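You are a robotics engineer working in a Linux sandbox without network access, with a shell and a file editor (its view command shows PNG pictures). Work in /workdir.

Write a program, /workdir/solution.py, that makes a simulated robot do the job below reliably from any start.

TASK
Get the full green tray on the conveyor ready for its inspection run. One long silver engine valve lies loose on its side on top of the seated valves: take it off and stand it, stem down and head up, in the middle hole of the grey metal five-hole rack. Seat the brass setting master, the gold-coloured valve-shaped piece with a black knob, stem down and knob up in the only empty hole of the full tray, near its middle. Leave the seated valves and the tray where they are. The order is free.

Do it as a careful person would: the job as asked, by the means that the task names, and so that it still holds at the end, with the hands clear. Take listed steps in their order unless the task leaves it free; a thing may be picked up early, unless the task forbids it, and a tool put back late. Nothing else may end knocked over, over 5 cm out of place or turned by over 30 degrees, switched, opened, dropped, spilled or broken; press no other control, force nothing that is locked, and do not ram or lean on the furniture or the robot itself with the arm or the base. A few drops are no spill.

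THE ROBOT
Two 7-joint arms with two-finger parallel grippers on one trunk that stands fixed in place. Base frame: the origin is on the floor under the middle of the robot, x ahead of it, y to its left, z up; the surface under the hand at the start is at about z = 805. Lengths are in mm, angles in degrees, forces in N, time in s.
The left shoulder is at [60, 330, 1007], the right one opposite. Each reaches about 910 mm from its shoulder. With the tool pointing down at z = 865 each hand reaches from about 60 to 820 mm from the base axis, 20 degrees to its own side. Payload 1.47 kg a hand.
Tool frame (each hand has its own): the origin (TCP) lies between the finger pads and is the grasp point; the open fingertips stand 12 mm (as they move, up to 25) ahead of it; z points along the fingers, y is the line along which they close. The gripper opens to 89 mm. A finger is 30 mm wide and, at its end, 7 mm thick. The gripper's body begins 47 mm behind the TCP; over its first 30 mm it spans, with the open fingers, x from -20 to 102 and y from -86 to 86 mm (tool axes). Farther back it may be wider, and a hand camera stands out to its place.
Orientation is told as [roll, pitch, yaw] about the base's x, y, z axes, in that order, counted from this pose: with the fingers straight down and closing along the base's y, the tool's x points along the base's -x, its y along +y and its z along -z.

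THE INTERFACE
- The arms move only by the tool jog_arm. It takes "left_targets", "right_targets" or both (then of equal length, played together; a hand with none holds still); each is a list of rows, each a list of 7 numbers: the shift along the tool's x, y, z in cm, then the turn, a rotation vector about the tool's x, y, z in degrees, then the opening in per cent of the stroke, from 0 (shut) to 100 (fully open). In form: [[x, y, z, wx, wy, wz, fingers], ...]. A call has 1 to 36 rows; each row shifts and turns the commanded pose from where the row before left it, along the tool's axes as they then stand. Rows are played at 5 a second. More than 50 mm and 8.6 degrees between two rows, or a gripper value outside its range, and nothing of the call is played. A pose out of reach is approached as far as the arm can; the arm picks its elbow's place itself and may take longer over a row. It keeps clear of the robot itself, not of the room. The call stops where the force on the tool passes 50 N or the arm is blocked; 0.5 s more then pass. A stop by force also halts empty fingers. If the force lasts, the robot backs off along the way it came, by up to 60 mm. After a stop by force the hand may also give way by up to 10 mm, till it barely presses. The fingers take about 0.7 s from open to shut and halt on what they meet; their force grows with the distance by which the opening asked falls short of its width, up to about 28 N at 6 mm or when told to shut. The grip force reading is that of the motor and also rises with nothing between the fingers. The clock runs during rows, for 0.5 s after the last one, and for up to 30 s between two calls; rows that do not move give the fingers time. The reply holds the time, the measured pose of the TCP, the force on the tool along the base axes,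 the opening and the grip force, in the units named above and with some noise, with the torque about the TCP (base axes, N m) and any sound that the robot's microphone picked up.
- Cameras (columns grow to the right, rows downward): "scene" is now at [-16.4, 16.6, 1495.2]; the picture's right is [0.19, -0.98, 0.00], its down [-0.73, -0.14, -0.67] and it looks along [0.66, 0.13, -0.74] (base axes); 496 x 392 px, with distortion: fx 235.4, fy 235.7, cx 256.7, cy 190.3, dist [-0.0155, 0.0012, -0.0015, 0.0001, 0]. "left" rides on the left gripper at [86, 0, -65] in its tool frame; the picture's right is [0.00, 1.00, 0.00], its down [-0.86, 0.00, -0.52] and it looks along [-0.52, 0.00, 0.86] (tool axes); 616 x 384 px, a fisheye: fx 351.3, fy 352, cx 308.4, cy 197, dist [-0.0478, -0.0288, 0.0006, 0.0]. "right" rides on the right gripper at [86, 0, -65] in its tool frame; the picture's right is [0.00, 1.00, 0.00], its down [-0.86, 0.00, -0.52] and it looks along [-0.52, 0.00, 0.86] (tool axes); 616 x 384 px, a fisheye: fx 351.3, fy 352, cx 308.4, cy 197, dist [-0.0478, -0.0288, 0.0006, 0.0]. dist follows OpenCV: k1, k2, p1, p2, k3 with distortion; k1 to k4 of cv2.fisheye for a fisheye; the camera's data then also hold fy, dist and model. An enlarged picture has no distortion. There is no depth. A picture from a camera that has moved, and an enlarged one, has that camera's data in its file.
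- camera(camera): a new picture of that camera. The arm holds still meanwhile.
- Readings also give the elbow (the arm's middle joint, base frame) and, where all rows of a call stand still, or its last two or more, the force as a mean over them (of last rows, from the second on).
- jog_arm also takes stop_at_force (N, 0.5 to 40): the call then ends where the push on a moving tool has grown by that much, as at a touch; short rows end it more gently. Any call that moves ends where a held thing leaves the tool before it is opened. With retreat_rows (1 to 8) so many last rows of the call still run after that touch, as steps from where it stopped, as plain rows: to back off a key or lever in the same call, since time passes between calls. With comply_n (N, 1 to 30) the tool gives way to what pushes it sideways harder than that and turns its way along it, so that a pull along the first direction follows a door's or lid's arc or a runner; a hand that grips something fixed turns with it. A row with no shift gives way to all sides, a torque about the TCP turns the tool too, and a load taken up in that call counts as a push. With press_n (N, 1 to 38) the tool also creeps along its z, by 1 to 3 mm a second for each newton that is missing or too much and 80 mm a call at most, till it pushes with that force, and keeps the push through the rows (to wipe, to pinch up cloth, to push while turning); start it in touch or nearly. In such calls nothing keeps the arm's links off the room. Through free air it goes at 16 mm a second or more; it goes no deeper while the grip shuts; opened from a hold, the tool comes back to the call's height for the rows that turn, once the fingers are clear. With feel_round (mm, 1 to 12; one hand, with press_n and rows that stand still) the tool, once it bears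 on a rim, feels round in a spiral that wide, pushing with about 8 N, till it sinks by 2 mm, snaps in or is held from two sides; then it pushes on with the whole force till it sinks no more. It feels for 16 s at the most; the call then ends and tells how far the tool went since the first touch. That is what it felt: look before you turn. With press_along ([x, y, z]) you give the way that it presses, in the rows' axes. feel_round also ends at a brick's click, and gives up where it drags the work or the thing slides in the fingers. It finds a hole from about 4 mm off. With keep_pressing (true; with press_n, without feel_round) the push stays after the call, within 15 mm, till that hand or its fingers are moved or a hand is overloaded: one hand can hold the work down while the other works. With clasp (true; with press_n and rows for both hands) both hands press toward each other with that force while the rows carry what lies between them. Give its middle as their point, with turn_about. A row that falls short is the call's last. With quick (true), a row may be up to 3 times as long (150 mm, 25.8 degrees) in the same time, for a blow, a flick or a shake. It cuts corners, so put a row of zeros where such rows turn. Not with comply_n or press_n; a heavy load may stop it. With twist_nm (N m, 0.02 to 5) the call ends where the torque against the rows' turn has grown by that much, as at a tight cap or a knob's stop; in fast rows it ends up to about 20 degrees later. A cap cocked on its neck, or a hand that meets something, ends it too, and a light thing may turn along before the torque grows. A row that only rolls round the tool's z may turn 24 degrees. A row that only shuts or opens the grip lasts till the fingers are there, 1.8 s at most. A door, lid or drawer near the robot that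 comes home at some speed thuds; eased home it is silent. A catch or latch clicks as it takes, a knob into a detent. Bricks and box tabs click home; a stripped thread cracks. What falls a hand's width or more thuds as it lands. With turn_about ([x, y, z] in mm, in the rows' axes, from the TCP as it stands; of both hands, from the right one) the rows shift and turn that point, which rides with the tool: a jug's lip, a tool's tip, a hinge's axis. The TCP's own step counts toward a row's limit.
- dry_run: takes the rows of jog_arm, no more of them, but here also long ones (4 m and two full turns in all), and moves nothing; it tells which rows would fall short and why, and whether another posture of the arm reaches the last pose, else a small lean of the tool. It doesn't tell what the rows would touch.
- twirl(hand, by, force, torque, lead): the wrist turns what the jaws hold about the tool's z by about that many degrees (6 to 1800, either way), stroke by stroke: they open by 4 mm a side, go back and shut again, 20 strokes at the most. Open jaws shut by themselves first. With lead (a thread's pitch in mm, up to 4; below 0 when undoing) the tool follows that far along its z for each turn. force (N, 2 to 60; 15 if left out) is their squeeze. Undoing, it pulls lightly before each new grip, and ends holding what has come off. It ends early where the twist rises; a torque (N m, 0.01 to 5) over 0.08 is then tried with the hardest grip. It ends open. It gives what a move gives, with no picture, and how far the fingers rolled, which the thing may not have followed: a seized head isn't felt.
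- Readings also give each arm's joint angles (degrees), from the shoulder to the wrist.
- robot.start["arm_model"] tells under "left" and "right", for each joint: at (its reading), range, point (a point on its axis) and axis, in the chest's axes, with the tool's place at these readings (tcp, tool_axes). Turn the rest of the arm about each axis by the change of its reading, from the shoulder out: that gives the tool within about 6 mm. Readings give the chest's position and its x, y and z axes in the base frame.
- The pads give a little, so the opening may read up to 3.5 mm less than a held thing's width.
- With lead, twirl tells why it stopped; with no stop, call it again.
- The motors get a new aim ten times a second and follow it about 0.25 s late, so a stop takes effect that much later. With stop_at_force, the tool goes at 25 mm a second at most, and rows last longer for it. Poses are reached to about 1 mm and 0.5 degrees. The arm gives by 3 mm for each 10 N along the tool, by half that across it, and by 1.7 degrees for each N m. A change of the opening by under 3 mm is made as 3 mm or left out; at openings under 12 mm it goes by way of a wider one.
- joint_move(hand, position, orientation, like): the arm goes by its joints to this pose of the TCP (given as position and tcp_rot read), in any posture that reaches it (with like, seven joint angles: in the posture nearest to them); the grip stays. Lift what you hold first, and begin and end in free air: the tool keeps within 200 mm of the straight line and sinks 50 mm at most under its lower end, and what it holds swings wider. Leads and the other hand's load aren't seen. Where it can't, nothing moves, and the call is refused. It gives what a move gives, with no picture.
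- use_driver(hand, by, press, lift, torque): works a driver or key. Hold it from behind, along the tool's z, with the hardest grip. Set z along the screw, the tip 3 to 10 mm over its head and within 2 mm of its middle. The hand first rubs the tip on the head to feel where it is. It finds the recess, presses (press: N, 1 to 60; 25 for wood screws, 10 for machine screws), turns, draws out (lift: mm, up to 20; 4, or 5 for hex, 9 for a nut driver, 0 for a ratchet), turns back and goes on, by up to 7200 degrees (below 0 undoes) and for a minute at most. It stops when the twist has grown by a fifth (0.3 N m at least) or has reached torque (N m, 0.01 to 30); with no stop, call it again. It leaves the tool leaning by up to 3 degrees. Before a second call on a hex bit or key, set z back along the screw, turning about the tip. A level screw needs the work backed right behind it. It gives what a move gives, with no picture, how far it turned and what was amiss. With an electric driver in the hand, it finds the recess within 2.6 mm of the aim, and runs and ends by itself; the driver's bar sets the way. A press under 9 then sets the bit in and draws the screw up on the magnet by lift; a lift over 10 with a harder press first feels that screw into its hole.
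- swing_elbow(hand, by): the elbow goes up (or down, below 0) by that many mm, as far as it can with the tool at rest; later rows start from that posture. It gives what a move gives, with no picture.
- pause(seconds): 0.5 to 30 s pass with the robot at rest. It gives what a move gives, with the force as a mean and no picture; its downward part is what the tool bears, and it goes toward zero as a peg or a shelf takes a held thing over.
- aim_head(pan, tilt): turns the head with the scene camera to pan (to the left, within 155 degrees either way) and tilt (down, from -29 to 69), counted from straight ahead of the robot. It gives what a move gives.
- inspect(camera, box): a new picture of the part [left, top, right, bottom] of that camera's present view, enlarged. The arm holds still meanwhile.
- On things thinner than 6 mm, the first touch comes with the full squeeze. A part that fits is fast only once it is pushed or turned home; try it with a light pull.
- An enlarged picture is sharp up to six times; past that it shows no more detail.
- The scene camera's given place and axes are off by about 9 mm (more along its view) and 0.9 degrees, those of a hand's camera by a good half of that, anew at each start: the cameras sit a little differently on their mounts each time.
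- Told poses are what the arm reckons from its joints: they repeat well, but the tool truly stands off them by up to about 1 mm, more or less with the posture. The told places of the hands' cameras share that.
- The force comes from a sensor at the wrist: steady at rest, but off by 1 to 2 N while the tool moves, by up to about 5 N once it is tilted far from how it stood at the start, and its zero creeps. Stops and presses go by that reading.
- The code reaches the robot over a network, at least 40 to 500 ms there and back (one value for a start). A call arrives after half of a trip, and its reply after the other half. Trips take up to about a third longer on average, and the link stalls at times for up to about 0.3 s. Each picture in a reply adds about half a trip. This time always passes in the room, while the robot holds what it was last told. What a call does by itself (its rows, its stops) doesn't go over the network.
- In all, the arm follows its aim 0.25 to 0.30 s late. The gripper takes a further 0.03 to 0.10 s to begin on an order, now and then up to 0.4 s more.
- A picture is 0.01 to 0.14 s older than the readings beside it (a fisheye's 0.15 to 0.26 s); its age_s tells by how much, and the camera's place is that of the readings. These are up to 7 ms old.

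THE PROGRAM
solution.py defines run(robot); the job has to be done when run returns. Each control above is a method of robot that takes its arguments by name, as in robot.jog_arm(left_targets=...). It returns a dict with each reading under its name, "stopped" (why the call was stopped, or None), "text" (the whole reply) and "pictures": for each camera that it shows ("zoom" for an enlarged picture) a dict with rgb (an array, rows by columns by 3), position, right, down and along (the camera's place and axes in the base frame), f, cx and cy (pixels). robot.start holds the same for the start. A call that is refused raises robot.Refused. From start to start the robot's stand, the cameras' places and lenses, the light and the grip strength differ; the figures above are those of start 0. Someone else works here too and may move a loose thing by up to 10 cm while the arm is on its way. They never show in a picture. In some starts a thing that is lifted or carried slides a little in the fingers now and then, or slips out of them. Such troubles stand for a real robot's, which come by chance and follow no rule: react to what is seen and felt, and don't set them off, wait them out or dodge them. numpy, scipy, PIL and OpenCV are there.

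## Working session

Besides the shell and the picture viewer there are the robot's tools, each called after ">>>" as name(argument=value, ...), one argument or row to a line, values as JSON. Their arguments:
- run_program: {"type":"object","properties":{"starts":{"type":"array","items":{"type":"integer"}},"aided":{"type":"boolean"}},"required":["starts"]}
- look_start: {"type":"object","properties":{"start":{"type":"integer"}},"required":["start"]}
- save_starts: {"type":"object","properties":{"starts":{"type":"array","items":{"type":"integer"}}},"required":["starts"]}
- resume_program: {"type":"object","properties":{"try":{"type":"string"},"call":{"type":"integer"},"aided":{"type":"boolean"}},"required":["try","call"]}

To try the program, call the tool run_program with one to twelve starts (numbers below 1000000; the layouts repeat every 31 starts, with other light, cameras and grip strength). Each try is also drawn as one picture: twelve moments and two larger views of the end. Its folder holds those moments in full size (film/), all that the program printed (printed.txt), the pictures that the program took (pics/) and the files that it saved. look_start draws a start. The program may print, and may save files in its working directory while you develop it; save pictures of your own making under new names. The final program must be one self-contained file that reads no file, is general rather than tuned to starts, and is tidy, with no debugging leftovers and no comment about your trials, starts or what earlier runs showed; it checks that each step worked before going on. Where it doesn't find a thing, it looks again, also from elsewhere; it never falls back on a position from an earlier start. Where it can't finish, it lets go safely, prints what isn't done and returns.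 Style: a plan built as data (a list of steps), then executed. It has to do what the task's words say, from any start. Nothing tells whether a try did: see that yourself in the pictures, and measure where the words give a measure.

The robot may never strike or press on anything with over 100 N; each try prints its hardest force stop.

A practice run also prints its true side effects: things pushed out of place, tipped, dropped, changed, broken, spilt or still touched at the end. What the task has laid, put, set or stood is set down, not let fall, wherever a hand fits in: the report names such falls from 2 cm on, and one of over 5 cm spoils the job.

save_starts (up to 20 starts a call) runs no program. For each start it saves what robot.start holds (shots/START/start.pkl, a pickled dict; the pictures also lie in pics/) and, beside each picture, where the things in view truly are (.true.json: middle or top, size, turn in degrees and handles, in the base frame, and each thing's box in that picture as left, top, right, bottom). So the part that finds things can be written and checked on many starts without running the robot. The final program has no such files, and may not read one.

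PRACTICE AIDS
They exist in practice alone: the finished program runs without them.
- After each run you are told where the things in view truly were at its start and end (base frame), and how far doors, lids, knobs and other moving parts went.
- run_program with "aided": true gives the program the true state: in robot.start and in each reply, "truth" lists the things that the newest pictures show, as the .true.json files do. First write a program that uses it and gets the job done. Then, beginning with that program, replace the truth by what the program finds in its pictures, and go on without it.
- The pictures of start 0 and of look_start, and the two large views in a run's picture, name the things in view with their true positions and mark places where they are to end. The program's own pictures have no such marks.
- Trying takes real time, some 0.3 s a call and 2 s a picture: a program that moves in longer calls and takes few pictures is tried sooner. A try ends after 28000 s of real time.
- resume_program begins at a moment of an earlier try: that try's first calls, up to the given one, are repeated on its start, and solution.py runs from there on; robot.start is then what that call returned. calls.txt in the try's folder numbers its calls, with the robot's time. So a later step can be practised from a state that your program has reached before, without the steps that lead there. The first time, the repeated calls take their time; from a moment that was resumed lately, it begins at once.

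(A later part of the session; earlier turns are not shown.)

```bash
                debug("in hand", lie.face, lie.tip, fit, "was", rig.held.carried_by(tool).face, rig.held.carried_by(tool).tip)
                if fit > 0.45:
                    break
            else:
                raise Trouble(f"the {part.name} does not show clearly in the fingers")
            rig.held = lie.within(tool)
            over = pose_to_hold(rig.held, seat.mouth + 15 * UP, -UP, tool.R)
            rig.move(WORKER, [over], 10.0)
            if np.linalg.norm((lie.tip - seat.mouth)[:2]) < 3 and lie.axis[2] < -np.cos(np.radians(2.5)):
                break
        home = over.shifted(-(15 + seat.depth) * UP)
        if not rig.feel(home.shifted(8 * UP), 2.5, 5.0):
            rig.feel(home.shifted(-2 * UP), 1.0, 3.0)
        short = rig.pose(WORKER).p[2] - home.p[2]
        debug("short", short)
        if short > 9:
            rig.move(WORKER, [over], 10.0)
            raise Trouble(f"the {part.name} stuck {short:.0f} mm short of its seat")
        self.last_seen[part.name] = seat.mouth
        self.let_go(-70 * rig.aim[WORKER].R[:, 2] + 10 * UP)
        self.bearing = bearing

    def stands(self, part, seat):
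        """Whether the part is seen upright and all the way down in the seat."""
        self.park(WORKER)
        stands_out = part.length - seat.depth
        views = self.watch(seat, seat.mouth[2] + stands_out + part.knob, self.bearing)
        lie, fit = Lie(part, seat.mouth + stands_out * UP, -UP).refined(
            views, level(0), [8, 14, 14, 8, 8], (stands_out + 2, 200))
        debug("stands", part.name, lie.face, lie.tip, fit)
        return fit > 0.4

    def place(self, part, find_seat):
        seat = find_seat(self)
        if not self.rig.held:
            self.take(part)
        self.insert(seat)
        if not self.stands(part, seat):
            raise Trouble(f"the {part.name} is not seen standing in its hole")

    def recover(self):
        rig = self.rig
        if not rig.held:
            rig.set_fingers(max(rig.opening(WORKER), 20.0))
            rig.move(WORKER, [rig.aim[WORKER].shifted(30 * UP)], 15.0)


# Each step: what it does, the method, its arguments, and how often it may be tried
PLAN = [
    ("find the tray", Job.survey, (), 2),
    ("calibrate the right camera", Job.calibrate, (WATCHER,), 2),
    ("calibrate the left camera", Job.calibrate, (WORKER,), 2),
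    ("stand the loose valve in the rack's middle hole", Job.place, (VALVE, Job.find_rack), 3),
    ("seat the brass master in the tray's empty hole", Job.place, (MASTER, Job.find_hole), 3),
    ("move the hands clear", Job.clear_hands, (), 2),
]


def run(robot):
    job = Job(robot)
    for name, step, arguments, tries in PLAN:
        for _ in range(tries):
            try:
                step(job, *arguments)
                break
            except (Trouble, robot.Refused) as trouble:
                print(f"{name}: {trouble}")
                debug("TROUBLE", name, trouble)
                job.recover()
        else:
            print("Not done:", name)
            return
    print("Done.")
E
python3 - <<'E'
s=open('p_outline.py').read()
s=s.replace('''    def refined(self, views, span):
        points, tangents = self.outline()
''','''    def agreement(self, view):
        points, tangents = self.outline()
        field = cv2.GaussianBlur(edge_field(view.rgb, 1.0, self.faint), (0, 0), 1.0)
        return agreement(view, field, (self.mouth + points)[None], tangents).mean()

    def refined(self, views, span):
        points, tangents = self.outline()
''')
open('p_outline.py','w').write(s)
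s=open('p_debug.py').read().replace('import pickle\n','import pickle\nnp.set_printoptions(precision=2, suppress=True, linewidth=200)\n').replace('print(*a, file=f)','print(*[round(float(x), 2) if isinstance(x, (float, np.floating)) else x for x in a], file=f)'); open('p_debug.py','w').write(s)
E
cat > build.py <<'E'
import sys,re
parts=['geom','outline','tray','robot','job']
src=''.join(open(f'/workdir/dev/p_{n}.py').read() for n in parts)
if 'final' in sys.argv:
    src=''.join(l for l in src.splitlines(True) if not re.match(r'\s*(debug|keep)\(',l))
else:
    src+=open('/workdir/dev/p_debug.py').read()
    for a in sys.argv[1:]: src+=open(f'/workdir/dev/{a}').read()
compile(src,'s','exec'); open('/workdir/solution.py','w').write(src); print(len(src.splitlines()),'lines')
E
cat >> util.py <<'E'
def lib(g):
    exec(''.join(open(f'/workdir/dev/p_{n}.py').read() for n in('geom','outline','tray','robot','job')),g)
    g['debug']=lambda *a: print(*[round(float(x), 2) if isinstance(x, (float, np.floating)) else x for x in a]); g['keep']=lambda *a:None
E
cat > t9.py <<'E'
from util import *
lib(globals())
for run,o in(('006_start2',[-50,-50,0]),('006_start0',[0,0,0]),('007_start5',[-50,-50,0])):
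  L=load(run); c=np.array(o)+[820,180,929]
  for l in L:
    if l['camera']=='scene': print('tray',find_tray(View(l['pic']))-o)
  for cam in('left','right'):
    V=[View(l['pic']) for l in L if l['camera']==cam and l['kind']!='zoom']
    m,h,mis=calibrate(V,c); T=Tray(h); s=T.empty_hole(V[3 if cam=='left' and run[2]=='6' else 2]); print(cam,m,mis,T.low-o,T.high-o,s and s.mouth-o)
E
python3 t9.py && python3 build.py
```

```text
tray [822.97 179.52 929.  ]
finger [0. 0. 0.] 0.0
finger [0. 0. 0.] 0.0
finger [0. 0. 0.] 0.0
left [-0.32  0.59 -4.31 -0.3  -0.16 -0.04] 0.18220105999915168 [679.18 -25.55 928.06] [982.82 419.17 928.06] [818.99 140.05 928.06]
finger [0. 0. 0.] 0.0
finger [0. 0. 0.] 0.0
finger [0. 0. 0.] 0.0
right [ 1.88 -2.19 -2.98 -0.02 -0.01 -0.01] 0.17224626607164534 [678.35 -25.93 929.26] [910.62 396.34 929.26] [818.12 138.6  929.26]
tray [820.33 201.93 929.  ]
finger [0. 0. 0.] 0.0
finger [0. 0. 0.] 0.0
finger [0. 0. 0.] 0.0
left [  5.95  -9.32 -10.92  -0.42   0.09  -0.28] 0.28140226480409936 [678.27 -24.04 926.74] [981.6  423.7  926.74] [818.66 141.44 926.74]
finger [0. 0. 0.] 0.0
finger [0. 0. 0.] 0.0
finger [0. 0. 0.] 0.0
right [-0.48  0.94 -2.26  0.01  0.05 -0.31] 0.2617072871306877 [677.35 -25.76 929.76] [932.89 394.56 929.76] [816.83 137.96 929.76]
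finger [0. 0. 0.] 0.0
finger [0. 0. 0.] 0.0
finger [0. 0. 0.] 0.0
left [  0.24  -3.94 -13.55   0.67  -0.49  -0.5 ] 0.2441567189238068 [677.67 -25.31 928.56] [978.56 419.87 928.56] [817.1  138.39 928.56]
finger [0. 0. 0.] 0.0
finger [0. 0. 0.] 0.0
finger [0. 0. 0.] 0.0
right [ 0.23  2.52 -9.94  0.31  0.15  0.03] 0.27844329821586233 [678.15 -26.68 926.63] [959.92 400.8  926.63] [819.31 139.89 926.63]
1125 lines
```

```bash
cd /workdir/dev; ls -la; wc -l p_*.py; cat p_geom.py p_outline.py
```

```text
total 136
drwxr-xr-x 2 agent agent  4096 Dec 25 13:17 .
drwxr-xr-x 7 agent agent  4096 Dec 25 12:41 ..
-rw-r--r-- 1 agent agent  2738 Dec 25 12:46 base.py
-rw-r--r-- 1 agent agent   465 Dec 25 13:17 build.py
-rw-r--r-- 1 agent agent   995 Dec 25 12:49 geo.py
-rw-r--r-- 1 agent agent   293 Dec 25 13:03 m7.pkl
-rw-r--r-- 1 agent agent   971 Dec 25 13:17 p_debug.py
-rw-r--r-- 1 agent agent  6693 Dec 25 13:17 p_geom.py
-rw-r--r-- 1 agent agent 19088 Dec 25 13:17 p_job.py
-rw-r--r-- 1 agent agent 12390 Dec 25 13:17 p_outline.py
-rw-r--r-- 1 agent agent  7969 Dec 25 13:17 p_robot.py
-rw-r--r-- 1 agent agent  6034 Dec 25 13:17 p_tray.py
-rw-r--r-- 1 agent agent  1927 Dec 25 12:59 probe.py
-rw-r--r-- 1 agent agent   624 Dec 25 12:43 sheet.py
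-rw-r--r-- 1 agent agent   513 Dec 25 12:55 t1.py
-rw-r--r-- 1 agent agent   842 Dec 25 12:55 t2.py
-rw-r--r-- 1 agent agent   923 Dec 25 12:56 t3.py
-rw-r--r-- 1 agent agent   998 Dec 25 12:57 t4.py
-rw-r--r-- 1 agent agent   577 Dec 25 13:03 t5.py
-rw-r--r-- 1 agent agent  1174 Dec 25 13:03 t6.py
-rw-r--r-- 1 agent agent  2186 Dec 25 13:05 t7.py
-rw-r--r-- 1 agent agent   862 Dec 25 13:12 t8.py
-rw-r--r-- 1 agent agent   509 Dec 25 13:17 t9.py
-rw-r--r-- 1 agent agent  1503 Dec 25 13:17 util.py
   17 p_debug.py
  171 p_geom.py
  396 p_job.py
  254 p_outline.py
  159 p_robot.py
  128 p_tray.py
 1125 total
"""Stands the loose engine valve in the rack's middle hole and seats the brass master in the tray.

The left hand does the handling. The right hand's camera watches each stem over its hole.
Lengths are in mm and angles in degrees, in the base frame unless said otherwise.
"""
import copy

import cv2
import numpy as np
from scipy import fft, ndimage, optimize
from scipy.spatial import cKDTree
from scipy.spatial.transform import Rotation

# The robot
WORKER, WATCHER = "left", "right"
SHOULDER = {"left": np.array([60.0, 330.0, 1007.0]), "right": np.array([60.0, -330.0, 1007.0])}
UP = np.array([0.0, 0.0, 1.0])
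TOOL_DOWN = np.diag([-1.0, 1.0, -1.0])
STROKE = 88.8
LENS_AT = np.array([86.0, 0.0, -65.0])
LENS_AXES = np.array([[0, 1, 0], [-0.8557, 0, -0.5175], [-0.5175, 0, 0.8557]]).T
FINGER_REACH = 25.0      # from the TCP to the tips of nearly shut fingers
FINGER_HALF_WIDTH = 15.0
FINGER_EDGES = [[(11, 44.4, 11.2), (-11, 44.4, 11.2)], [(-14.6, 44.4, 6), (-14.6, 44.4, -20)],
                [(14.2, 47, 10.6), (14.2, 50.6, 10.6)]]     # of an open finger, as its camera sees it
HAND_CORNERS = np.array([(x, side * y, z) for side in (1, -1) for x, y, z in [
    (-15, 30, -20), (15, 30, -20), (-20, 70, -47), (26, 70, -47), (102, 16, -52), (72, 16, -68),
    (-45, 45, -150), (45, 45, -150), (-55, 55, -280), (55, 55, -280)]], float)

# The things
BENCH_Z = 805.0
TRAY_HEIGHT = 124.0      # of the seated heads' rims over the bench
TRAY_DEPTH = 99.0        # how far the master's tip goes down below them
HEAD_SPACING = 33.1
HEAD_RADIUS, STEM_RADIUS, KNOB_RADIUS = 13.6, 2.5, 5.9
RACK_HEIGHT, RACK_DEPTH, POST_SPACING = 43.0, 35.0, 45.0

# Contrasts below which an edge counts as faint
PART_EDGE, RACK_EDGE = 0.03, 0.012


class Trouble(Exception):
    """A step did not work."""


# ---------------------------------------------------------------- geometry

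def unit(v):
    v = np.asarray(v, float)
    return v / np.linalg.norm(v, axis=-1, keepdims=True)


def turn(vector):
    """Rotation matrix of a rotation vector in degrees."""
    return Rotation.from_rotvec(np.radians(vector)).as_matrix()


def turn_of(matrix):
    return np.degrees(Rotation.from_matrix(matrix).as_rotvec())


def turn_between(a, b):
    """The shortest rotation vector that takes direction a to direction b."""
    axis = np.cross(a, b)
    size = np.linalg.norm(axis)
    return axis / max(size, 1e-9) * np.degrees(np.arctan2(size, np.dot(a, b)))


def level(heading):
    angle = np.radians(heading)
    return np.stack([np.cos(angle), np.sin(angle), 0 * angle], -1)


def heading_of(v):
    return float(np.degrees(np.arctan2(v[1], v[0])))


def at_height(point, z):
    return np.array([point[0], point[1], z], float)


class Pose:
    """A frame: its origin p and its axes R (as columns)."""

    def __init__(self, p, R):
        self.p, self.R = np.array(p, float), np.array(R, float)

    @staticmethod
    def leaning(p, yaw, lean=0.0, toward=0.0):
        """Tool down and turned by yaw, then its fingers swung by lean toward a heading."""
        return Pose(p, turn(lean * level(toward - 90)) @ turn(yaw * UP) @ TOOL_DOWN)

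    def swing_and_yaw(self):
        swing = turn_between(-UP, self.R[:, 2])
        return swing, heading_of(-turn(-swing) @ self.R[:, 0])

    def shifted(self, by):
        return Pose(self.p + by, self.R)

    def to_base(self, points):
        return np.asarray(points) @ self.R.T + self.p

    def to_own(self, points):
        return (np.asarray(points) - self.p) @ self.R

    def gap(self, other):
        return np.linalg.norm(self.p - other.p), np.linalg.norm(turn_of(self.R.T @ other.R))


class View:
    """A picture with its camera. mount = the camera's true shift and turn from its told place."""

    def __init__(self, picture, mount=np.zeros(6)):
        self.rgb = picture["rgb"]
        self.focal = np.array([picture["f"], picture.get("fy", picture["f"])])
        self.centre = np.array([picture["cx"], picture["cy"]])
        self.fisheye = picture.get("model") == "fisheye"
        self.dist = np.array(picture.get("dist", np.zeros(5)), float)
        axes = np.column_stack([picture["right"], picture["down"], picture["along"]])
        self.told = Pose(picture["position"], Rotation.from_matrix(axes).as_matrix())
        self.size = np.array(self.rgb.shape[1::-1])
        self.remount(mount)

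    def remount(self, mount):
        self.eye = Pose(self.told.to_base(mount[:3]), self.told.R @ turn(mount[3:]))

    def bend(self, slope):
        """Distance from the picture's centre, in focal lengths, of a ray with this slope."""
        k = self.dist
        if self.fisheye:
            a = np.arctan(slope)
            return a * (1 + k[0] * a ** 2 + k[1] * a ** 4 + k[2] * a ** 6)
        return slope * (1 + k[0] * slope ** 2 + k[1] * slope ** 4)

    def project(self, points):
        q = self.eye.to_own(points)
        flat = q[..., :2] / np.maximum(q[..., 2:], 1e-3)
        slope = np.linalg.norm(flat, axis=-1, keepdims=True) + 1e-12
        return flat * self.bend(np.minimum(slope, 4.0)) / slope * self.focal + self.centre

    def rays(self, pixels):
        flat = (np.asarray(pixels, float) - self.centre) / self.focal
        radius = np.linalg.norm(flat, axis=-1, keepdims=True) + 1e-12
        slopes = np.tan(np.linspace(0, 1.3, 2000))
        flat = flat * np.interp(radius, self.bend(slopes), slopes) / radius
        return unit(np.concatenate([flat, np.ones_like(radius)], -1)) @ self.eye.R.T

    def on_level(self, pixels, z):
        rays = self.rays(pixels)
        return self.eye.p + rays * (z - self.eye.p[2]) / rays[..., 2:]

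    def shows(self, points):
        """Whether the points are in the picture, and clear of where a hand's open fingers show."""
        pixels = self.project(points)
        inside = np.all((pixels >= 3) & (pixels <= self.size - 4), axis=-1)
        across, down = np.moveaxis(np.abs((pixels - [self.centre[0], 0])), -1, 0)
        fingers = (across > 95) & (across < 175 + 0.7 * (down - 245)) & (down > 245)
        return inside & ~(fingers & self.fisheye)

    def sample(self, points, image=None):
        """The picture's values at a 2-D array of points in the room."""
        pixels = self.project(points).astype(np.float32)
        image = self.rgb.astype(np.float32) if image is None else image
        return cv2.remap(image, pixels, None, cv2.INTER_LINEAR, borderMode=cv2.BORDER_REPLICATE)


def level_grid(centre, reach, step):
    """Points of a level square about centre; rows run along y, columns along x."""
    ticks = np.arange(-reach, reach + step / 2, step)
    x, y = np.meshgrid(ticks, ticks)
    return np.asarray(centre, float) + np.stack([x, y, 0 * x], -1)


# ---------------------------------------------------------------- matching outlines to pictures

def greenness(rgb):
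    """About 0.55 on the tray's plastic, in light or shade, and 0 on metal."""
    r, g, b = np.moveaxis(cv2.GaussianBlur(rgb.astype(np.float32), (0, 0), 0.7), -1, 0)
    return (g - 0.5 * (r + b)) / (g + 8)


def edge_field(rgb, blur, faint):
    """Per pixel, the doubled angle of the edge's normal as a vector; its length says how clear it is."""
    image = np.log(cv2.GaussianBlur(rgb.astype(np.float32), (0, 0), blur) + 12)
    grey = image.mean(2, keepdims=True)
    image = 0.6 * grey + 1.5 * (image - grey)
    gx, gy = (cv2.Sobel(image, cv2.CV_32F, *order) * blur / 8 for order in ((1, 0), (0, 1)))
    xx, yy, xy = (gx * gx).sum(2), (gy * gy).sum(2), (gx * gy).sum(2)
    return np.dstack([xx - yy, 2 * xy]) / (xx + yy + faint ** 2)[..., None]


def doubled_normal(dx, dy):
    return np.stack([dy * dy - dx * dx, -2 * dx * dy], -1) / (dx * dx + dy * dy + 1e-12)[..., None]


def agreement(view, field, points, tangents):
    """How well each point of each outline lies on an edge that runs its way (-1 to 1)."""
    pixels = view.project(points)
    step = view.project(points + 0.1 * tangents) - pixels
    found = cv2.remap(field, pixels.astype(np.float32), None, cv2.INTER_LINEAR)
    return (found * doubled_normal(step[..., 0], step[..., 1])).sum(-1)


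def fit_outline(views, outline, near, spans, faint):
    """The numbers x within +-spans for which outline(x, eye) best lies on the views' edges.

    Returns x and the mean agreement in the view that agrees least."""
    spans = np.array(spans, float)
    best = np.zeros(len(spans))
    shown = [view.shows(outline(best[None], view.eye.p)[0][0]) for view in views]
    if min(mask.mean() for mask in shown) < 0.4:
        return best, 0.0
    for size, reach, crowd in ((1.0, spans, 50), (0.3, np.minimum(spans, 3.5), 30)):
        fields = []
        for view in views:
            per_mm = view.focal[0] / np.linalg.norm(near - view.eye.p)
            field = edge_field(view.rgb, max(0.9, 0.4 * size * per_mm), faint)
            fields.append(cv2.GaussianBlur(field, (0, 0), 0.6 * size * per_mm))

        def scores(x):
            return [agreement(view, field, *outline(x, view.eye.p))[:, mask].mean(1)
                    for view, field, mask in zip(views, fields, shown)]

        best = optimize.differential_evolution(
            lambda x: -np.mean(scores(x.T), 0), np.column_stack([best - reach, best + reach]), x0=best,
            popsize=crowd, maxiter=28, tol=0, mutation=(0.3, 0.9), recombination=0.9, polish=False,
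            vectorized=True, updating="deferred", seed=1).x
    return best, float(np.min(scores(best[None])))


def spot(view, grid, pattern_at, headings, faint, allowed, count, repeats=()):
    """The places on a level grid where pattern_at(heading) fits best: [(place, heading, score)].

    A pattern holds edge points, their tangents and weights (below 0 where no edge should be),
    and points of its body, which cannot be green. What comes again at the shifts in repeats is background."""
    def field_at(shift):
        field = edge_field(view.sample(grid + shift), 0.8, faint) * view.shows(grid + shift)[..., None]
        return cv2.GaussianBlur(field.astype(np.float32), (0, 0), 0.6)

    step = grid[0, 1, 0] - grid[0, 0, 0]
    shape = (fft.next_fast_len(len(grid) + int(110 / step)),) * 2
    field = field_at(0)
    if len(repeats):
        field = (field - np.median([field_at(shift) for shift in repeats], 0)) * view.shows(grid)[..., None]
    edges = fft.fft2(field[..., 0] + 1j * field[..., 1], shape)
    green = fft.fft2(np.clip((view.sample(grid, greenness(view.rgb)) - 0.3) * 6, 0, 1), shape)

    def kernel(points, values):
        cells = np.round(points[:, :2] / step).astype(int)
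        image = np.zeros(shape, np.complex64)
        np.add.at(image, (cells[:, 1], cells[:, 0]), values)
        return fft.fft2(image).conj()

    maps = []
    for heading in headings:
        points, tangents, weights, body = pattern_at(heading)
        match = edges * kernel(points, weights * (doubled_normal(*tangents.T[:2]) @ [1, 1j]))
        match -= green * kernel(body, 1.5 / len(body))
        maps.append(fft.ifft2(match).real[:len(grid), :len(grid)].copy())
    score = np.max(maps, 0) * allowed
    peaks = np.argwhere((score == ndimage.maximum_filter(score, 11)) & (score > 0))
    peaks = sorted(peaks, key=lambda cell: -score[tuple(cell)])[:count]
    return [(grid[i, j], headings[np.argmax([m[i, j] for m in maps])], score[i, j]) for i, j in peaks]


class Part:
    """A valve-shaped part. Its profile gives radii along the axis, from the head's face to the tip."""

    def __init__(self, name, profile, knob, brass):
        self.name, self.knob, self.brass = name, knob, brass
        along, radius = np.array(profile, float).T
        self.length = along[-1]
        s = np.r_[np.arange(3.0, 12.0, 1.5), np.arange(12.0, self.length, 3.0)]
        r = np.interp(s, along, radius)
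        slope = np.interp(s + 0.5, along, radius) - np.interp(s - 0.5, along, radius)
        self.sides = np.column_stack([s, r, slope])
        self.rings = [(0.0, HEAD_RADIUS, -1, 16), (2.0, HEAD_RADIUS, 1, 12), (self.length, radius[-1], 1, 6)]
        if knob:
            self.sides = np.vstack([self.sides, [(s, KNOB_RADIUS, 0) for s in np.arange(2 - knob, -2, 3.0)]])
            self.rings.append((-knob, KNOB_RADIUS, -1, 8))

    def without(self, start, end):
        """The same part with this stretch of its length left out of its outline."""
        part = copy.copy(self)
        part.sides = self.sides[(self.sides[:, 0] < start) | (self.sides[:, 0] > end)]
        part.rings = [ring for ring in self.rings if not start <= ring[0] <= end]
        return part

    def outline(self, face, axis, eye):
        """Points and tangents of the silhouettes seen from eye, for n faces and axes (n x 3)."""
        ahead = ((eye - face) * axis).sum(1, keepdims=True)
        toward = eye - face - ahead * axis
        distance = np.linalg.norm(toward, axis=1, keepdims=True)
        toward = toward / distance
        frame = np.stack([axis, toward, np.cross(axis, toward)], 1)
        points, tangents = [], []
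        s, r, slope = self.sides.T
        cos = np.clip((r + slope * (ahead - s)) / distance, -1, 1)
        for sin in (np.sqrt(1 - cos ** 2), -np.sqrt(1 - cos ** 2)):
            points.append(np.stack([s + 0 * cos, r * cos, r * sin], -1))
            tangents.append(np.stack([1 + 0 * cos, slope * cos, slope * sin], -1))
        for s, r, facing, count in self.rings:
            half = np.arcsin(np.linspace(-0.97, 0.97, count))
            cos = np.where((ahead - s) * facing > 0, -1, 1) * np.cos(half)
            sin = np.sin(half) + 0 * cos
            points.append(np.stack([s + 0 * cos, r * cos, r * sin], -1))
            tangents.append(np.stack([0 * cos, -sin, cos], -1))
        return face[:, None] + np.hstack(points) @ frame, np.hstack(tangents) @ frame

    def lying(self, middle, heading):
        """The part at rest on a level top, its middle over this point of the top."""
        slope = np.arctan((HEAD_RADIUS - STEM_RADIUS) / (self.length - 2))
        axis = np.cos(slope) * level(heading) - np.sin(slope) * UP
        return Lie(self, middle - level(heading) * self.length / 2 + (HEAD_RADIUS + 0.3) * UP, axis)

    def pattern(self, heading):
        """The lying part from above; its stem's edges must not run on past its ends, nor beside it."""
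        lie = self.lying(np.zeros(3), heading)
        points, tangents = (a[0] for a in self.outline(lie.face[None], lie.axis[None], 3000 * UP))
        side = level(heading + 90)
        beyond = lie.at(np.r_[-self.knob - np.arange(4, 25, 2), self.length + np.arange(4, 25, 2)])
        beside = lie.at(np.arange(20, self.length, 8))
        bare = np.vstack([row + offset * side for row, gap in ((beyond, STEM_RADIUS), (beside, 9))
                          for offset in (-gap, gap)])
        weights = np.r_[np.full(len(points), 1 / len(points)), np.full(len(bare), -0.6 / len(bare))]
        tangents = np.vstack([tangents, np.tile(lie.axis, (len(bare), 1))])
        return np.vstack([points, bare]), tangents, weights, lie.at(np.arange(2, self.length - 4, 1.5))


class Lie:
    """Where a part is: the middle of its head's face, and the direction to its tip."""

    def __init__(self, part, face, axis):
        self.part, self.face, self.axis = part, np.array(face, float), unit(axis)

    def at(self, s):
        return self.face + np.multiply.outer(s, self.axis)

    @property
    def tip(self):
        return self.at(self.part.length)

    @property
    def ends(self):
        return self.at([-self.part.knob, self.part.length])

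    def within(self, pose):
        return Lie(self.part, pose.to_own(self.face), self.axis @ pose.R)

    def carried_by(self, pose):
        return Lie(self.part, pose.to_base(self.face), pose.R @ self.axis)

    def is_brass(self, view):
        """Whether the stem is much yellower than a grey thing would be."""
        r, _, b = np.median(view.sample(self.at(np.arange(4.0, self.part.length - 4))[None])[0], axis=0)
        debug("colour", self.part.name, r, b, (r - b) / (r + b + 8))
        return (r - b) / (r + b + 8) > 0.35

    def refined(self, views, side, spans, hidden=(-99, -99)):
        """The best fit near this one, and its agreement.

        spans: how far off it may be along its axis; its head to that side, and across; its tip likewise.
        hidden: the stretch of its length that does not show."""
        part = self.part.without(*hidden)
        side = unit(side - np.dot(side, self.axis) * self.axis)
        frame = np.array([self.axis, side, np.cross(self.axis, side)])

        def moved(x):
            face = self.face + x[:, :3] @ frame
            return face, unit(self.tip + np.column_stack([x[:, 0], x[:, 3:]]) @ frame - face)

        x, score = fit_outline(views, lambda x, eye: part.outline(*moved(x), eye),
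                               self.ends.mean(0), spans, PART_EDGE)
        face, axis = moved(x[None])
        return Lie(self.part, face[0], axis[0]), score


class Seat:
    """A funnelled hole, known by the level circles round it: (offset from its mouth, radius)."""

    def __init__(self, mouth, circles, depth, faint):
        self.mouth, self.circles, self.depth, self.faint = np.array(mouth, float), circles, depth, faint

    @property
    def centres(self):
        return self.mouth + [offset for offset, _ in self.circles]

    def outline(self):
        """Points, counted from the mouth, and tangents."""
        spokes = level(np.arange(0, 360, 15.0))
        points = np.vstack([offset + radius * spokes for offset, radius in self.circles])
        return points, np.tile(np.cross(UP, spokes), (len(self.circles), 1))

    def agreement(self, view):
        points, tangents = self.outline()
        field = cv2.GaussianBlur(edge_field(view.rgb, 1.0, self.faint), (0, 0), 1.0)
        return agreement(view, field, (self.mouth + points)[None], tangents).mean()

    def refined(self, views, span):
        points, tangents = self.outline()

        def outline(x, eye):
            swing = np.cross(UP, points) * x[:, 3, None, None] / 100
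            return self.mouth + x[:, None, :3] + points + swing, tangents

        height = 5.0 if len(views) > 1 else 0.01
        x, score = fit_outline(views, outline, self.mouth, [span, span, height, 5.0], self.faint)
        R = turn(np.degrees(x[3] / 100) * UP)
        circles = [(R @ offset, radius) for offset, radius in self.circles]
        return Seat(self.mouth + x[:3], circles, self.depth, self.faint), score


def rack_pattern(heading):
    points, tangents = (a[:240] for a in rack_seat(np.zeros(3), heading).outline())
    return points, tangents, np.full(len(points), 1 / len(points)), points


def rack_seat(mouth, heading):
    posts = [k * POST_SPACING * level(heading) for k in range(-2, 3)]
    circles = [(post, radius) for post in posts for radius in (11.5, 14.5)]
    return Seat(mouth, circles + [(post - 8 * UP, 3.75) for post in posts], RACK_DEPTH, RACK_EDGE)


VALVE = Part("long valve", [(2, 13.5), (3.5, 11), (7.5, 6), (12, 3.5), (18, 2.6), (110, 2.5)], 0.0, False)
MASTER = Part("brass master", [(2.2, 13.5), (7.5, 4.5), (12, 2.5), (100, 2.5)], 22.0, True)
```

```bash
cd /workdir/dev; cat p_tray.py p_robot.py
```

```text
# ---------------------------------------------------------------- the tray, and the cameras' true places

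def metal_map(view, grid):
    """1 where the level grid shows something other than green plastic, 0 on the plastic."""
    green = view.sample(grid, greenness(view.rgb))
    plastic = green[green > 0.3]
    full = np.median(plastic) if plastic.size > 100 else 0.55
    return np.clip(0.5 + (0.58 - green / full) * 2.5, 0, 1)


def find_tray(view):
    """The middle of the largest green top within the arms' reach, or None."""
    grid = level_grid([650, 0, BENCH_Z + TRAY_HEIGHT], 600, 2.0)
    green = (view.sample(grid, greenness(view.rgb)) > 0.25) & view.shows(grid)
    labels, count = ndimage.label(ndimage.binary_closing(green, iterations=8))
    areas = 4 * np.bincount(labels.ravel())[1:]
    if not count or areas.max() < 90000:
        return None
    return grid[labels == 1 + areas.argmax()].mean(0)


def find_heads(view, centre):
    """The middles of those seated heads that are seen whole and from well above."""
    grid = level_grid(centre, 300, 1.0)
    labels, _ = ndimage.label(metal_map(view, grid) > 0.5)
    middles = []
    for number, box in enumerate(ndimage.find_objects(labels), 1):
        points = grid[box][labels[box] == number]
        if not 400 < len(points) < 760:
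            continue
        middle = points.mean(0)
        is_round = np.linalg.norm(points - middle, axis=1).max() < 1.17 * np.sqrt(len(points) / np.pi)
        if is_round and unit(view.eye.p - middle)[2] > 0.62 and view.shows(points).all():
            middles.append(middle)
    return np.reshape(middles, (-1, 3))


def number_heads(sightings):
    """Numbers the heads of several views, so that the same head has one number in all of them."""
    known, numbers = sightings[0], [np.arange(len(sightings[0]))]
    for points in sightings[1:]:
        tree = cKDTree(known)
        distance, nearest = tree.query(points)
        if (distance < 17).sum() > 4:
            points = points + np.median((known[nearest] - points)[distance < 17], axis=0)
            distance, nearest = tree.query(points)
        new = distance > 12
        nearest[new] = len(known) + np.arange(new.sum())
        known = np.vstack([known, points[new]])
        numbers.append(nearest)
    return np.concatenate(numbers)


def finger_shift(views):
    """How far the camera has to be shifted for its open fingers to show where they are."""
    blend = copy.copy(views[0])
    blend.rgb = np.mean([view.rgb for view in views], 0)
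    R = blend.told.R @ LENS_AXES.T
    tool = Pose(blend.told.p - R @ LENS_AT, R)
    edges = np.array([np.multiply(edge, [1, side, 1]) for edge in FINGER_EDGES for side in (1, -1)])
    points = tool.to_base(np.vstack([np.linspace(a, b, 14) for a, b in edges]))
    tangents = np.repeat(unit(edges[:, 1] - edges[:, 0]), 14, 0) @ R.T
    shift, score = fit_outline([blend], lambda x, eye: (points - (x @ blend.told.R.T)[:, None], tangents),
                               tool.p, [4, 4, 6], 0.08)
    debug("finger", shift, score)
    return shift if score > 0.4 else np.zeros(3)


def calibrate(views, centre):
    """Finds a hand camera's mount from its views of the tray and of its own fingers.

    Returns the mount, the seated heads' places and how far the views still disagree (mm)."""
    seen = [(view, view.project(find_heads(view, centre))) for view in views]
    seen = sorted([pair for pair in seen if len(pair[1]) >= 8], key=lambda pair: -len(pair[1]))
    if len(seen) < 3:
        raise Trouble("too few views show the seated valves")

    def sightings(x):
        for view in views:
            view.remount(x[:6])
        return [view.on_level(pixels, x[6]) for view, pixels in seen]

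    def scatter(x):
        points = np.vstack(sightings(x))
        heads = np.column_stack([np.bincount(numbers, axis) / np.bincount(numbers) for axis in points.T])
        return (points - heads[numbers])[:, :2], heads

    x = np.r_[np.zeros(6), centre[2]]
    for slack in (3.0, 3.0, 0.05):
        numbers, guess = number_heads(sightings(x)), np.r_[x[:3], 0, 0, 0, centre[2]]
        leeway = np.array([slack, slack, slack, 0.15, 0.15, 0.15, 1.0])
        x = optimize.least_squares(lambda x: np.r_[scatter(x)[0].ravel(), (x - guess) / leeway],
                                   x, loss="soft_l1", f_scale=1.5).x
        sightings(x)
        x[:3] += finger_shift(views)
    misfit, heads = scatter(x)
    return x[:6], heads, float(np.median(np.linalg.norm(misfit, axis=1)))


class Tray:
    """The seated heads, which stand in a square pattern."""

    def __init__(self, heads):
        pairs = cKDTree(heads).query_pairs(1.1 * HEAD_SPACING, output_type="ndarray")
        links = heads[pairs[:, 0]] - heads[pairs[:, 1]]
        heading = np.degrees(np.angle(np.sum((links[:, 0] + 1j * links[:, 1]) ** 4))) / 4
        self.neighbours = np.array([HEAD_SPACING * (i * level(heading) + j * level(heading + 90))
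                                    for i in (-1, 0, 1) for j in (-1, 0, 1) if i or j])
        self.heads = heads[np.bincount(pairs.ravel(), minlength=len(heads)) >= 2]
        self.low, self.high = self.heads.min(0), self.heads.max(0)
        self.centre = (self.low + self.high) / 2

    def covers(self, points, margin):
        return np.all((points > self.low - margin)[..., :2] & (points < self.high + margin)[..., :2], axis=-1)

    def empty_hole(self, view):
        """The green place of the pattern that has heads all round it, or None."""
        heads = find_heads(view, self.centre)
        if len(heads) < 8:
            return None
        votes = (heads[:, None] + self.neighbours).reshape(-1, 3)
        for group in sorted(cKDTree(votes).query_ball_point(votes, 6.0), key=len, reverse=True):
            place = np.median(votes[group], axis=0)
            if len(group) >= 6 and metal_map(view, level_grid(place, 8, 1.0)).mean() < 0.45:
                return Seat(place, [(offset, 13.2) for offset in self.neighbours], TRAY_DEPTH, PART_EDGE)
        return None


# ---------------------------------------------------------------- the robot

def hand_points(opening):
    """Corners of the fingers, the gripper and the wrist, in the tool frame."""
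    reach = np.interp(opening, [27, 53, STROKE], [FINGER_REACH, 22.5, 12])
    tips = [(x, side * (opening / 2 + y), reach - back) for side in (1, -1) for y in (0, 7)
            for x, back in ((-15, 3), (-12, 0), (12, 0), (15, 3))]
    return np.vstack([tips, HAND_CORNERS])


def looking(eye, target, fingers_side):
    """The tool pose whose camera looks from eye at target, with the fingers to that side."""
    along = unit(np.subtract(target, eye))
    right = unit(np.cross(fingers_side, along))
    R = np.column_stack([right, np.cross(along, right), along]) @ LENS_AXES.T
    return Pose(eye - R @ LENS_AT, R)


class Rig:
    """The robot, driven by poses in the base frame."""

    def __init__(self, robot):
        self.robot = robot
        self.reading = robot.start
        self.aim = {hand: self.pose(hand) for hand in SHOULDER}
        self.fingers = {hand: self.opening(hand) for hand in SHOULDER}
        self.mount = {camera: np.zeros(6) for camera in ("left", "right", "scene")}
        self.held = None    # the part in the worker's fingers, in its tool frame

    def pose(self, hand):
        angles = Rotation.from_euler("xyz", self.reading[hand + "_tcp_rot"], degrees=True)
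        return Pose(self.reading[hand + "_position"], angles.as_matrix() @ TOOL_DOWN)

    def opening(self, hand):
        return self.reading[hand + "_opening"]

    def lowest(self, hand, pose):
        """The height of the lowest point of the hand, and of what it holds, at this pose."""
        points = hand_points(self.opening(hand))
        if hand == WORKER and self.held:
            points = np.vstack([points, self.held.ends])
        return pose.to_base(points)[:, 2].min()

    def path(self, hand, goals, step=40.0, angle=7.0):
        """Poses from the present aim through the goals, turning the way the wrist allows."""
        def arm_heading(pose):
            return heading_of(pose.to_base([0, 0, -200.0]) - SHOULDER[hand])

        here = self.aim[hand]
        swing, yaw = here.swing_and_yaw()
        wrist = self.reading[hand + "_joint angles"][6] * (1 if hand == "left" else -1)
        yaw += 360 * round((arm_heading(here) + 180 + wrist - yaw) / 360)
        poses = []
        for goal in goals:
            new_swing, new_yaw = goal.swing_and_yaw()
            middle = yaw if here.gap(goal)[1] < 10 else arm_heading(goal) + 180
            new_yaw += 360 * round((middle - new_yaw) / 360)
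            degrees = np.linalg.norm(new_swing - swing) + abs(new_yaw - yaw)
            count = int(max(np.ceil(here.gap(goal)[0] / step), np.ceil(degrees / angle), 1))
            for t in np.arange(1, count + 1) / count:
                R = turn(swing + t * (new_swing - swing)) @ turn((yaw + t * (new_yaw - yaw)) * UP)
                poses.append(Pose(here.p + t * (goal.p - here.p), R @ TOOL_DOWN))
            here, swing, yaw = goal, new_swing, new_yaw
        return poses

    def route(self, hand, goal, floor):
        """Poses to the goal that stay over this height, but for going straight up and down at the ends."""
        def raised(pose):
            return pose.shifted(max(0.0, floor - self.lowest(hand, pose)) * UP)

        across = [raised(pose) for pose in [self.aim[hand], *self.path(hand, [goal], 60.0, 20.0)]]
        return [*across, goal]

    def rows(self, hand, poses):
        percent = min(100.0, 100 * self.fingers[hand] / STROKE)
        return [[*map(float, a.to_own(b.p) / 10), *map(float, turn_of(a.R.T @ b.R)), percent]
                for a, b in zip([self.aim[hand]] + poses, poses)]

    def reaches(self, hand, poses):
        """Whether the arm can pass through these poses, which lie close enough to be joined straight."""
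        try:
            text = self.robot.dry_run(**{hand + "_targets": self.rows(hand, list(poses))})["text"]
        except self.robot.Refused as refusal:
            debug("refused", refusal)
            return False
        debug("dry", hand, poses[-1].p.round(), text[:200])
        return "fall short" not in text

    def play(self, hand, poses, **options):
        """Plays the poses as rows; returns why the arm stopped early, or None."""
        for first in range(0, len(poses), 36):
            part = poses[first:first + 36]
            self.reading = self.robot.jog_arm(**{hand + "_targets": self.rows(hand, part)}, **options)
            off, askew = self.pose(hand).gap(part[-1])
            stopped = self.reading["stopped"] or ("it fell short" if off > 5 or askew > 3 else None)
            self.aim[hand] = self.pose(hand) if stopped else part[-1]
            debug("play", self.reading["time_s"], hand, part[-1].p.round(1), "off %.1f %.1f" % (off, askew), np.round(self.reading[hand + "_joint angles"]).astype(int), "F", self.reading[hand + "_contact_force"], "open", self.opening(WORKER), stopped, {k: v for k, v in self.reading.items() if "sound" in k or "hear" in k})
            self.check_hold()
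            if stopped:
                return stopped
        return None

    def check_hold(self):
        if self.held and self.opening(WORKER) < 0.8:
            name, self.held = self.held.part.name, None
            raise Trouble(f"the {name} slipped out of the fingers")

    def steps(self, hand, poses, step, angle=7.0):
        """The poses with as many between them as makes each row short enough."""
        fine = []
        for a, b in zip([self.aim[hand], *poses], poses):
            shift, twist = b.p - a.p, turn_of(a.R.T @ b.R)
            count = int(np.ceil(max(np.linalg.norm(shift) / step, np.linalg.norm(twist) / angle) - 1e-6))
            fine += [Pose(a.p + shift * k / count, a.R @ turn(twist * k / count)) for k in range(1, count + 1)]
        return fine

    def move(self, hand, poses, step=40.0):
        stopped = self.play(hand, self.steps(hand, poses, 25.0 if hand == WORKER and self.held else step))
        if stopped:
            raise Trouble(f"the {hand} arm did not get there: {stopped}")

    def travel(self, hand, goal, floor, then=()):
        """Goes to the goal if the arm reaches it and the poses in then; says whether it went."""
        route = self.route(hand, goal, floor)
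        if not self.reaches(hand, [*route, *then]):
            return False
        self.move(hand, route)
        return True

    def feel(self, goal, step, force):
        """Moves the worker slowly toward the goal; says whether a touch stopped it."""
        return bool(self.play(WORKER, self.steps(WORKER, [goal], step, 2.0), stop_at_force=force))

    def set_fingers(self, width):
        self.fingers[WORKER] = width
        self.play(WORKER, [self.aim[WORKER]] * 4)

    def picture(self, camera):
        reply = self.robot.camera(camera=camera)
        keep(camera, camera, reply, self)
        return View(reply["pictures"][camera], self.mount[camera])

    def close_up(self, hand, points, margin):
        """An enlarged picture from a hand's camera that holds these points, with some mm round them."""
        tool = self.pose(hand)
        right, down, along = (tool.R @ LENS_AXES).T
        wide = View(dict(self.robot.start["pictures"][hand], position=tool.to_base(LENS_AT),
                         right=right, down=down, along=along), self.mount[hand])
        pixels = wide.project(points)
        half = np.ptp(pixels, axis=0).max() / 2
        half += margin * wide.focal[0] / np.linalg.norm(np.mean(points, 0) - wide.eye.p)
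        half = np.clip(half, 52, wide.size.min() / 2)
        middle = np.clip((pixels.min(0) + pixels.max(0)) / 2, half, wide.size - half)
        self.robot.pause(seconds=0.5)
        reply = self.robot.inspect(camera=hand, box=[int(v) for v in (*(middle - half), *(middle + half))])
        keep("zoom", hand, reply, self)
        return View(reply["pictures"]["zoom"], self.mount[hand])
```

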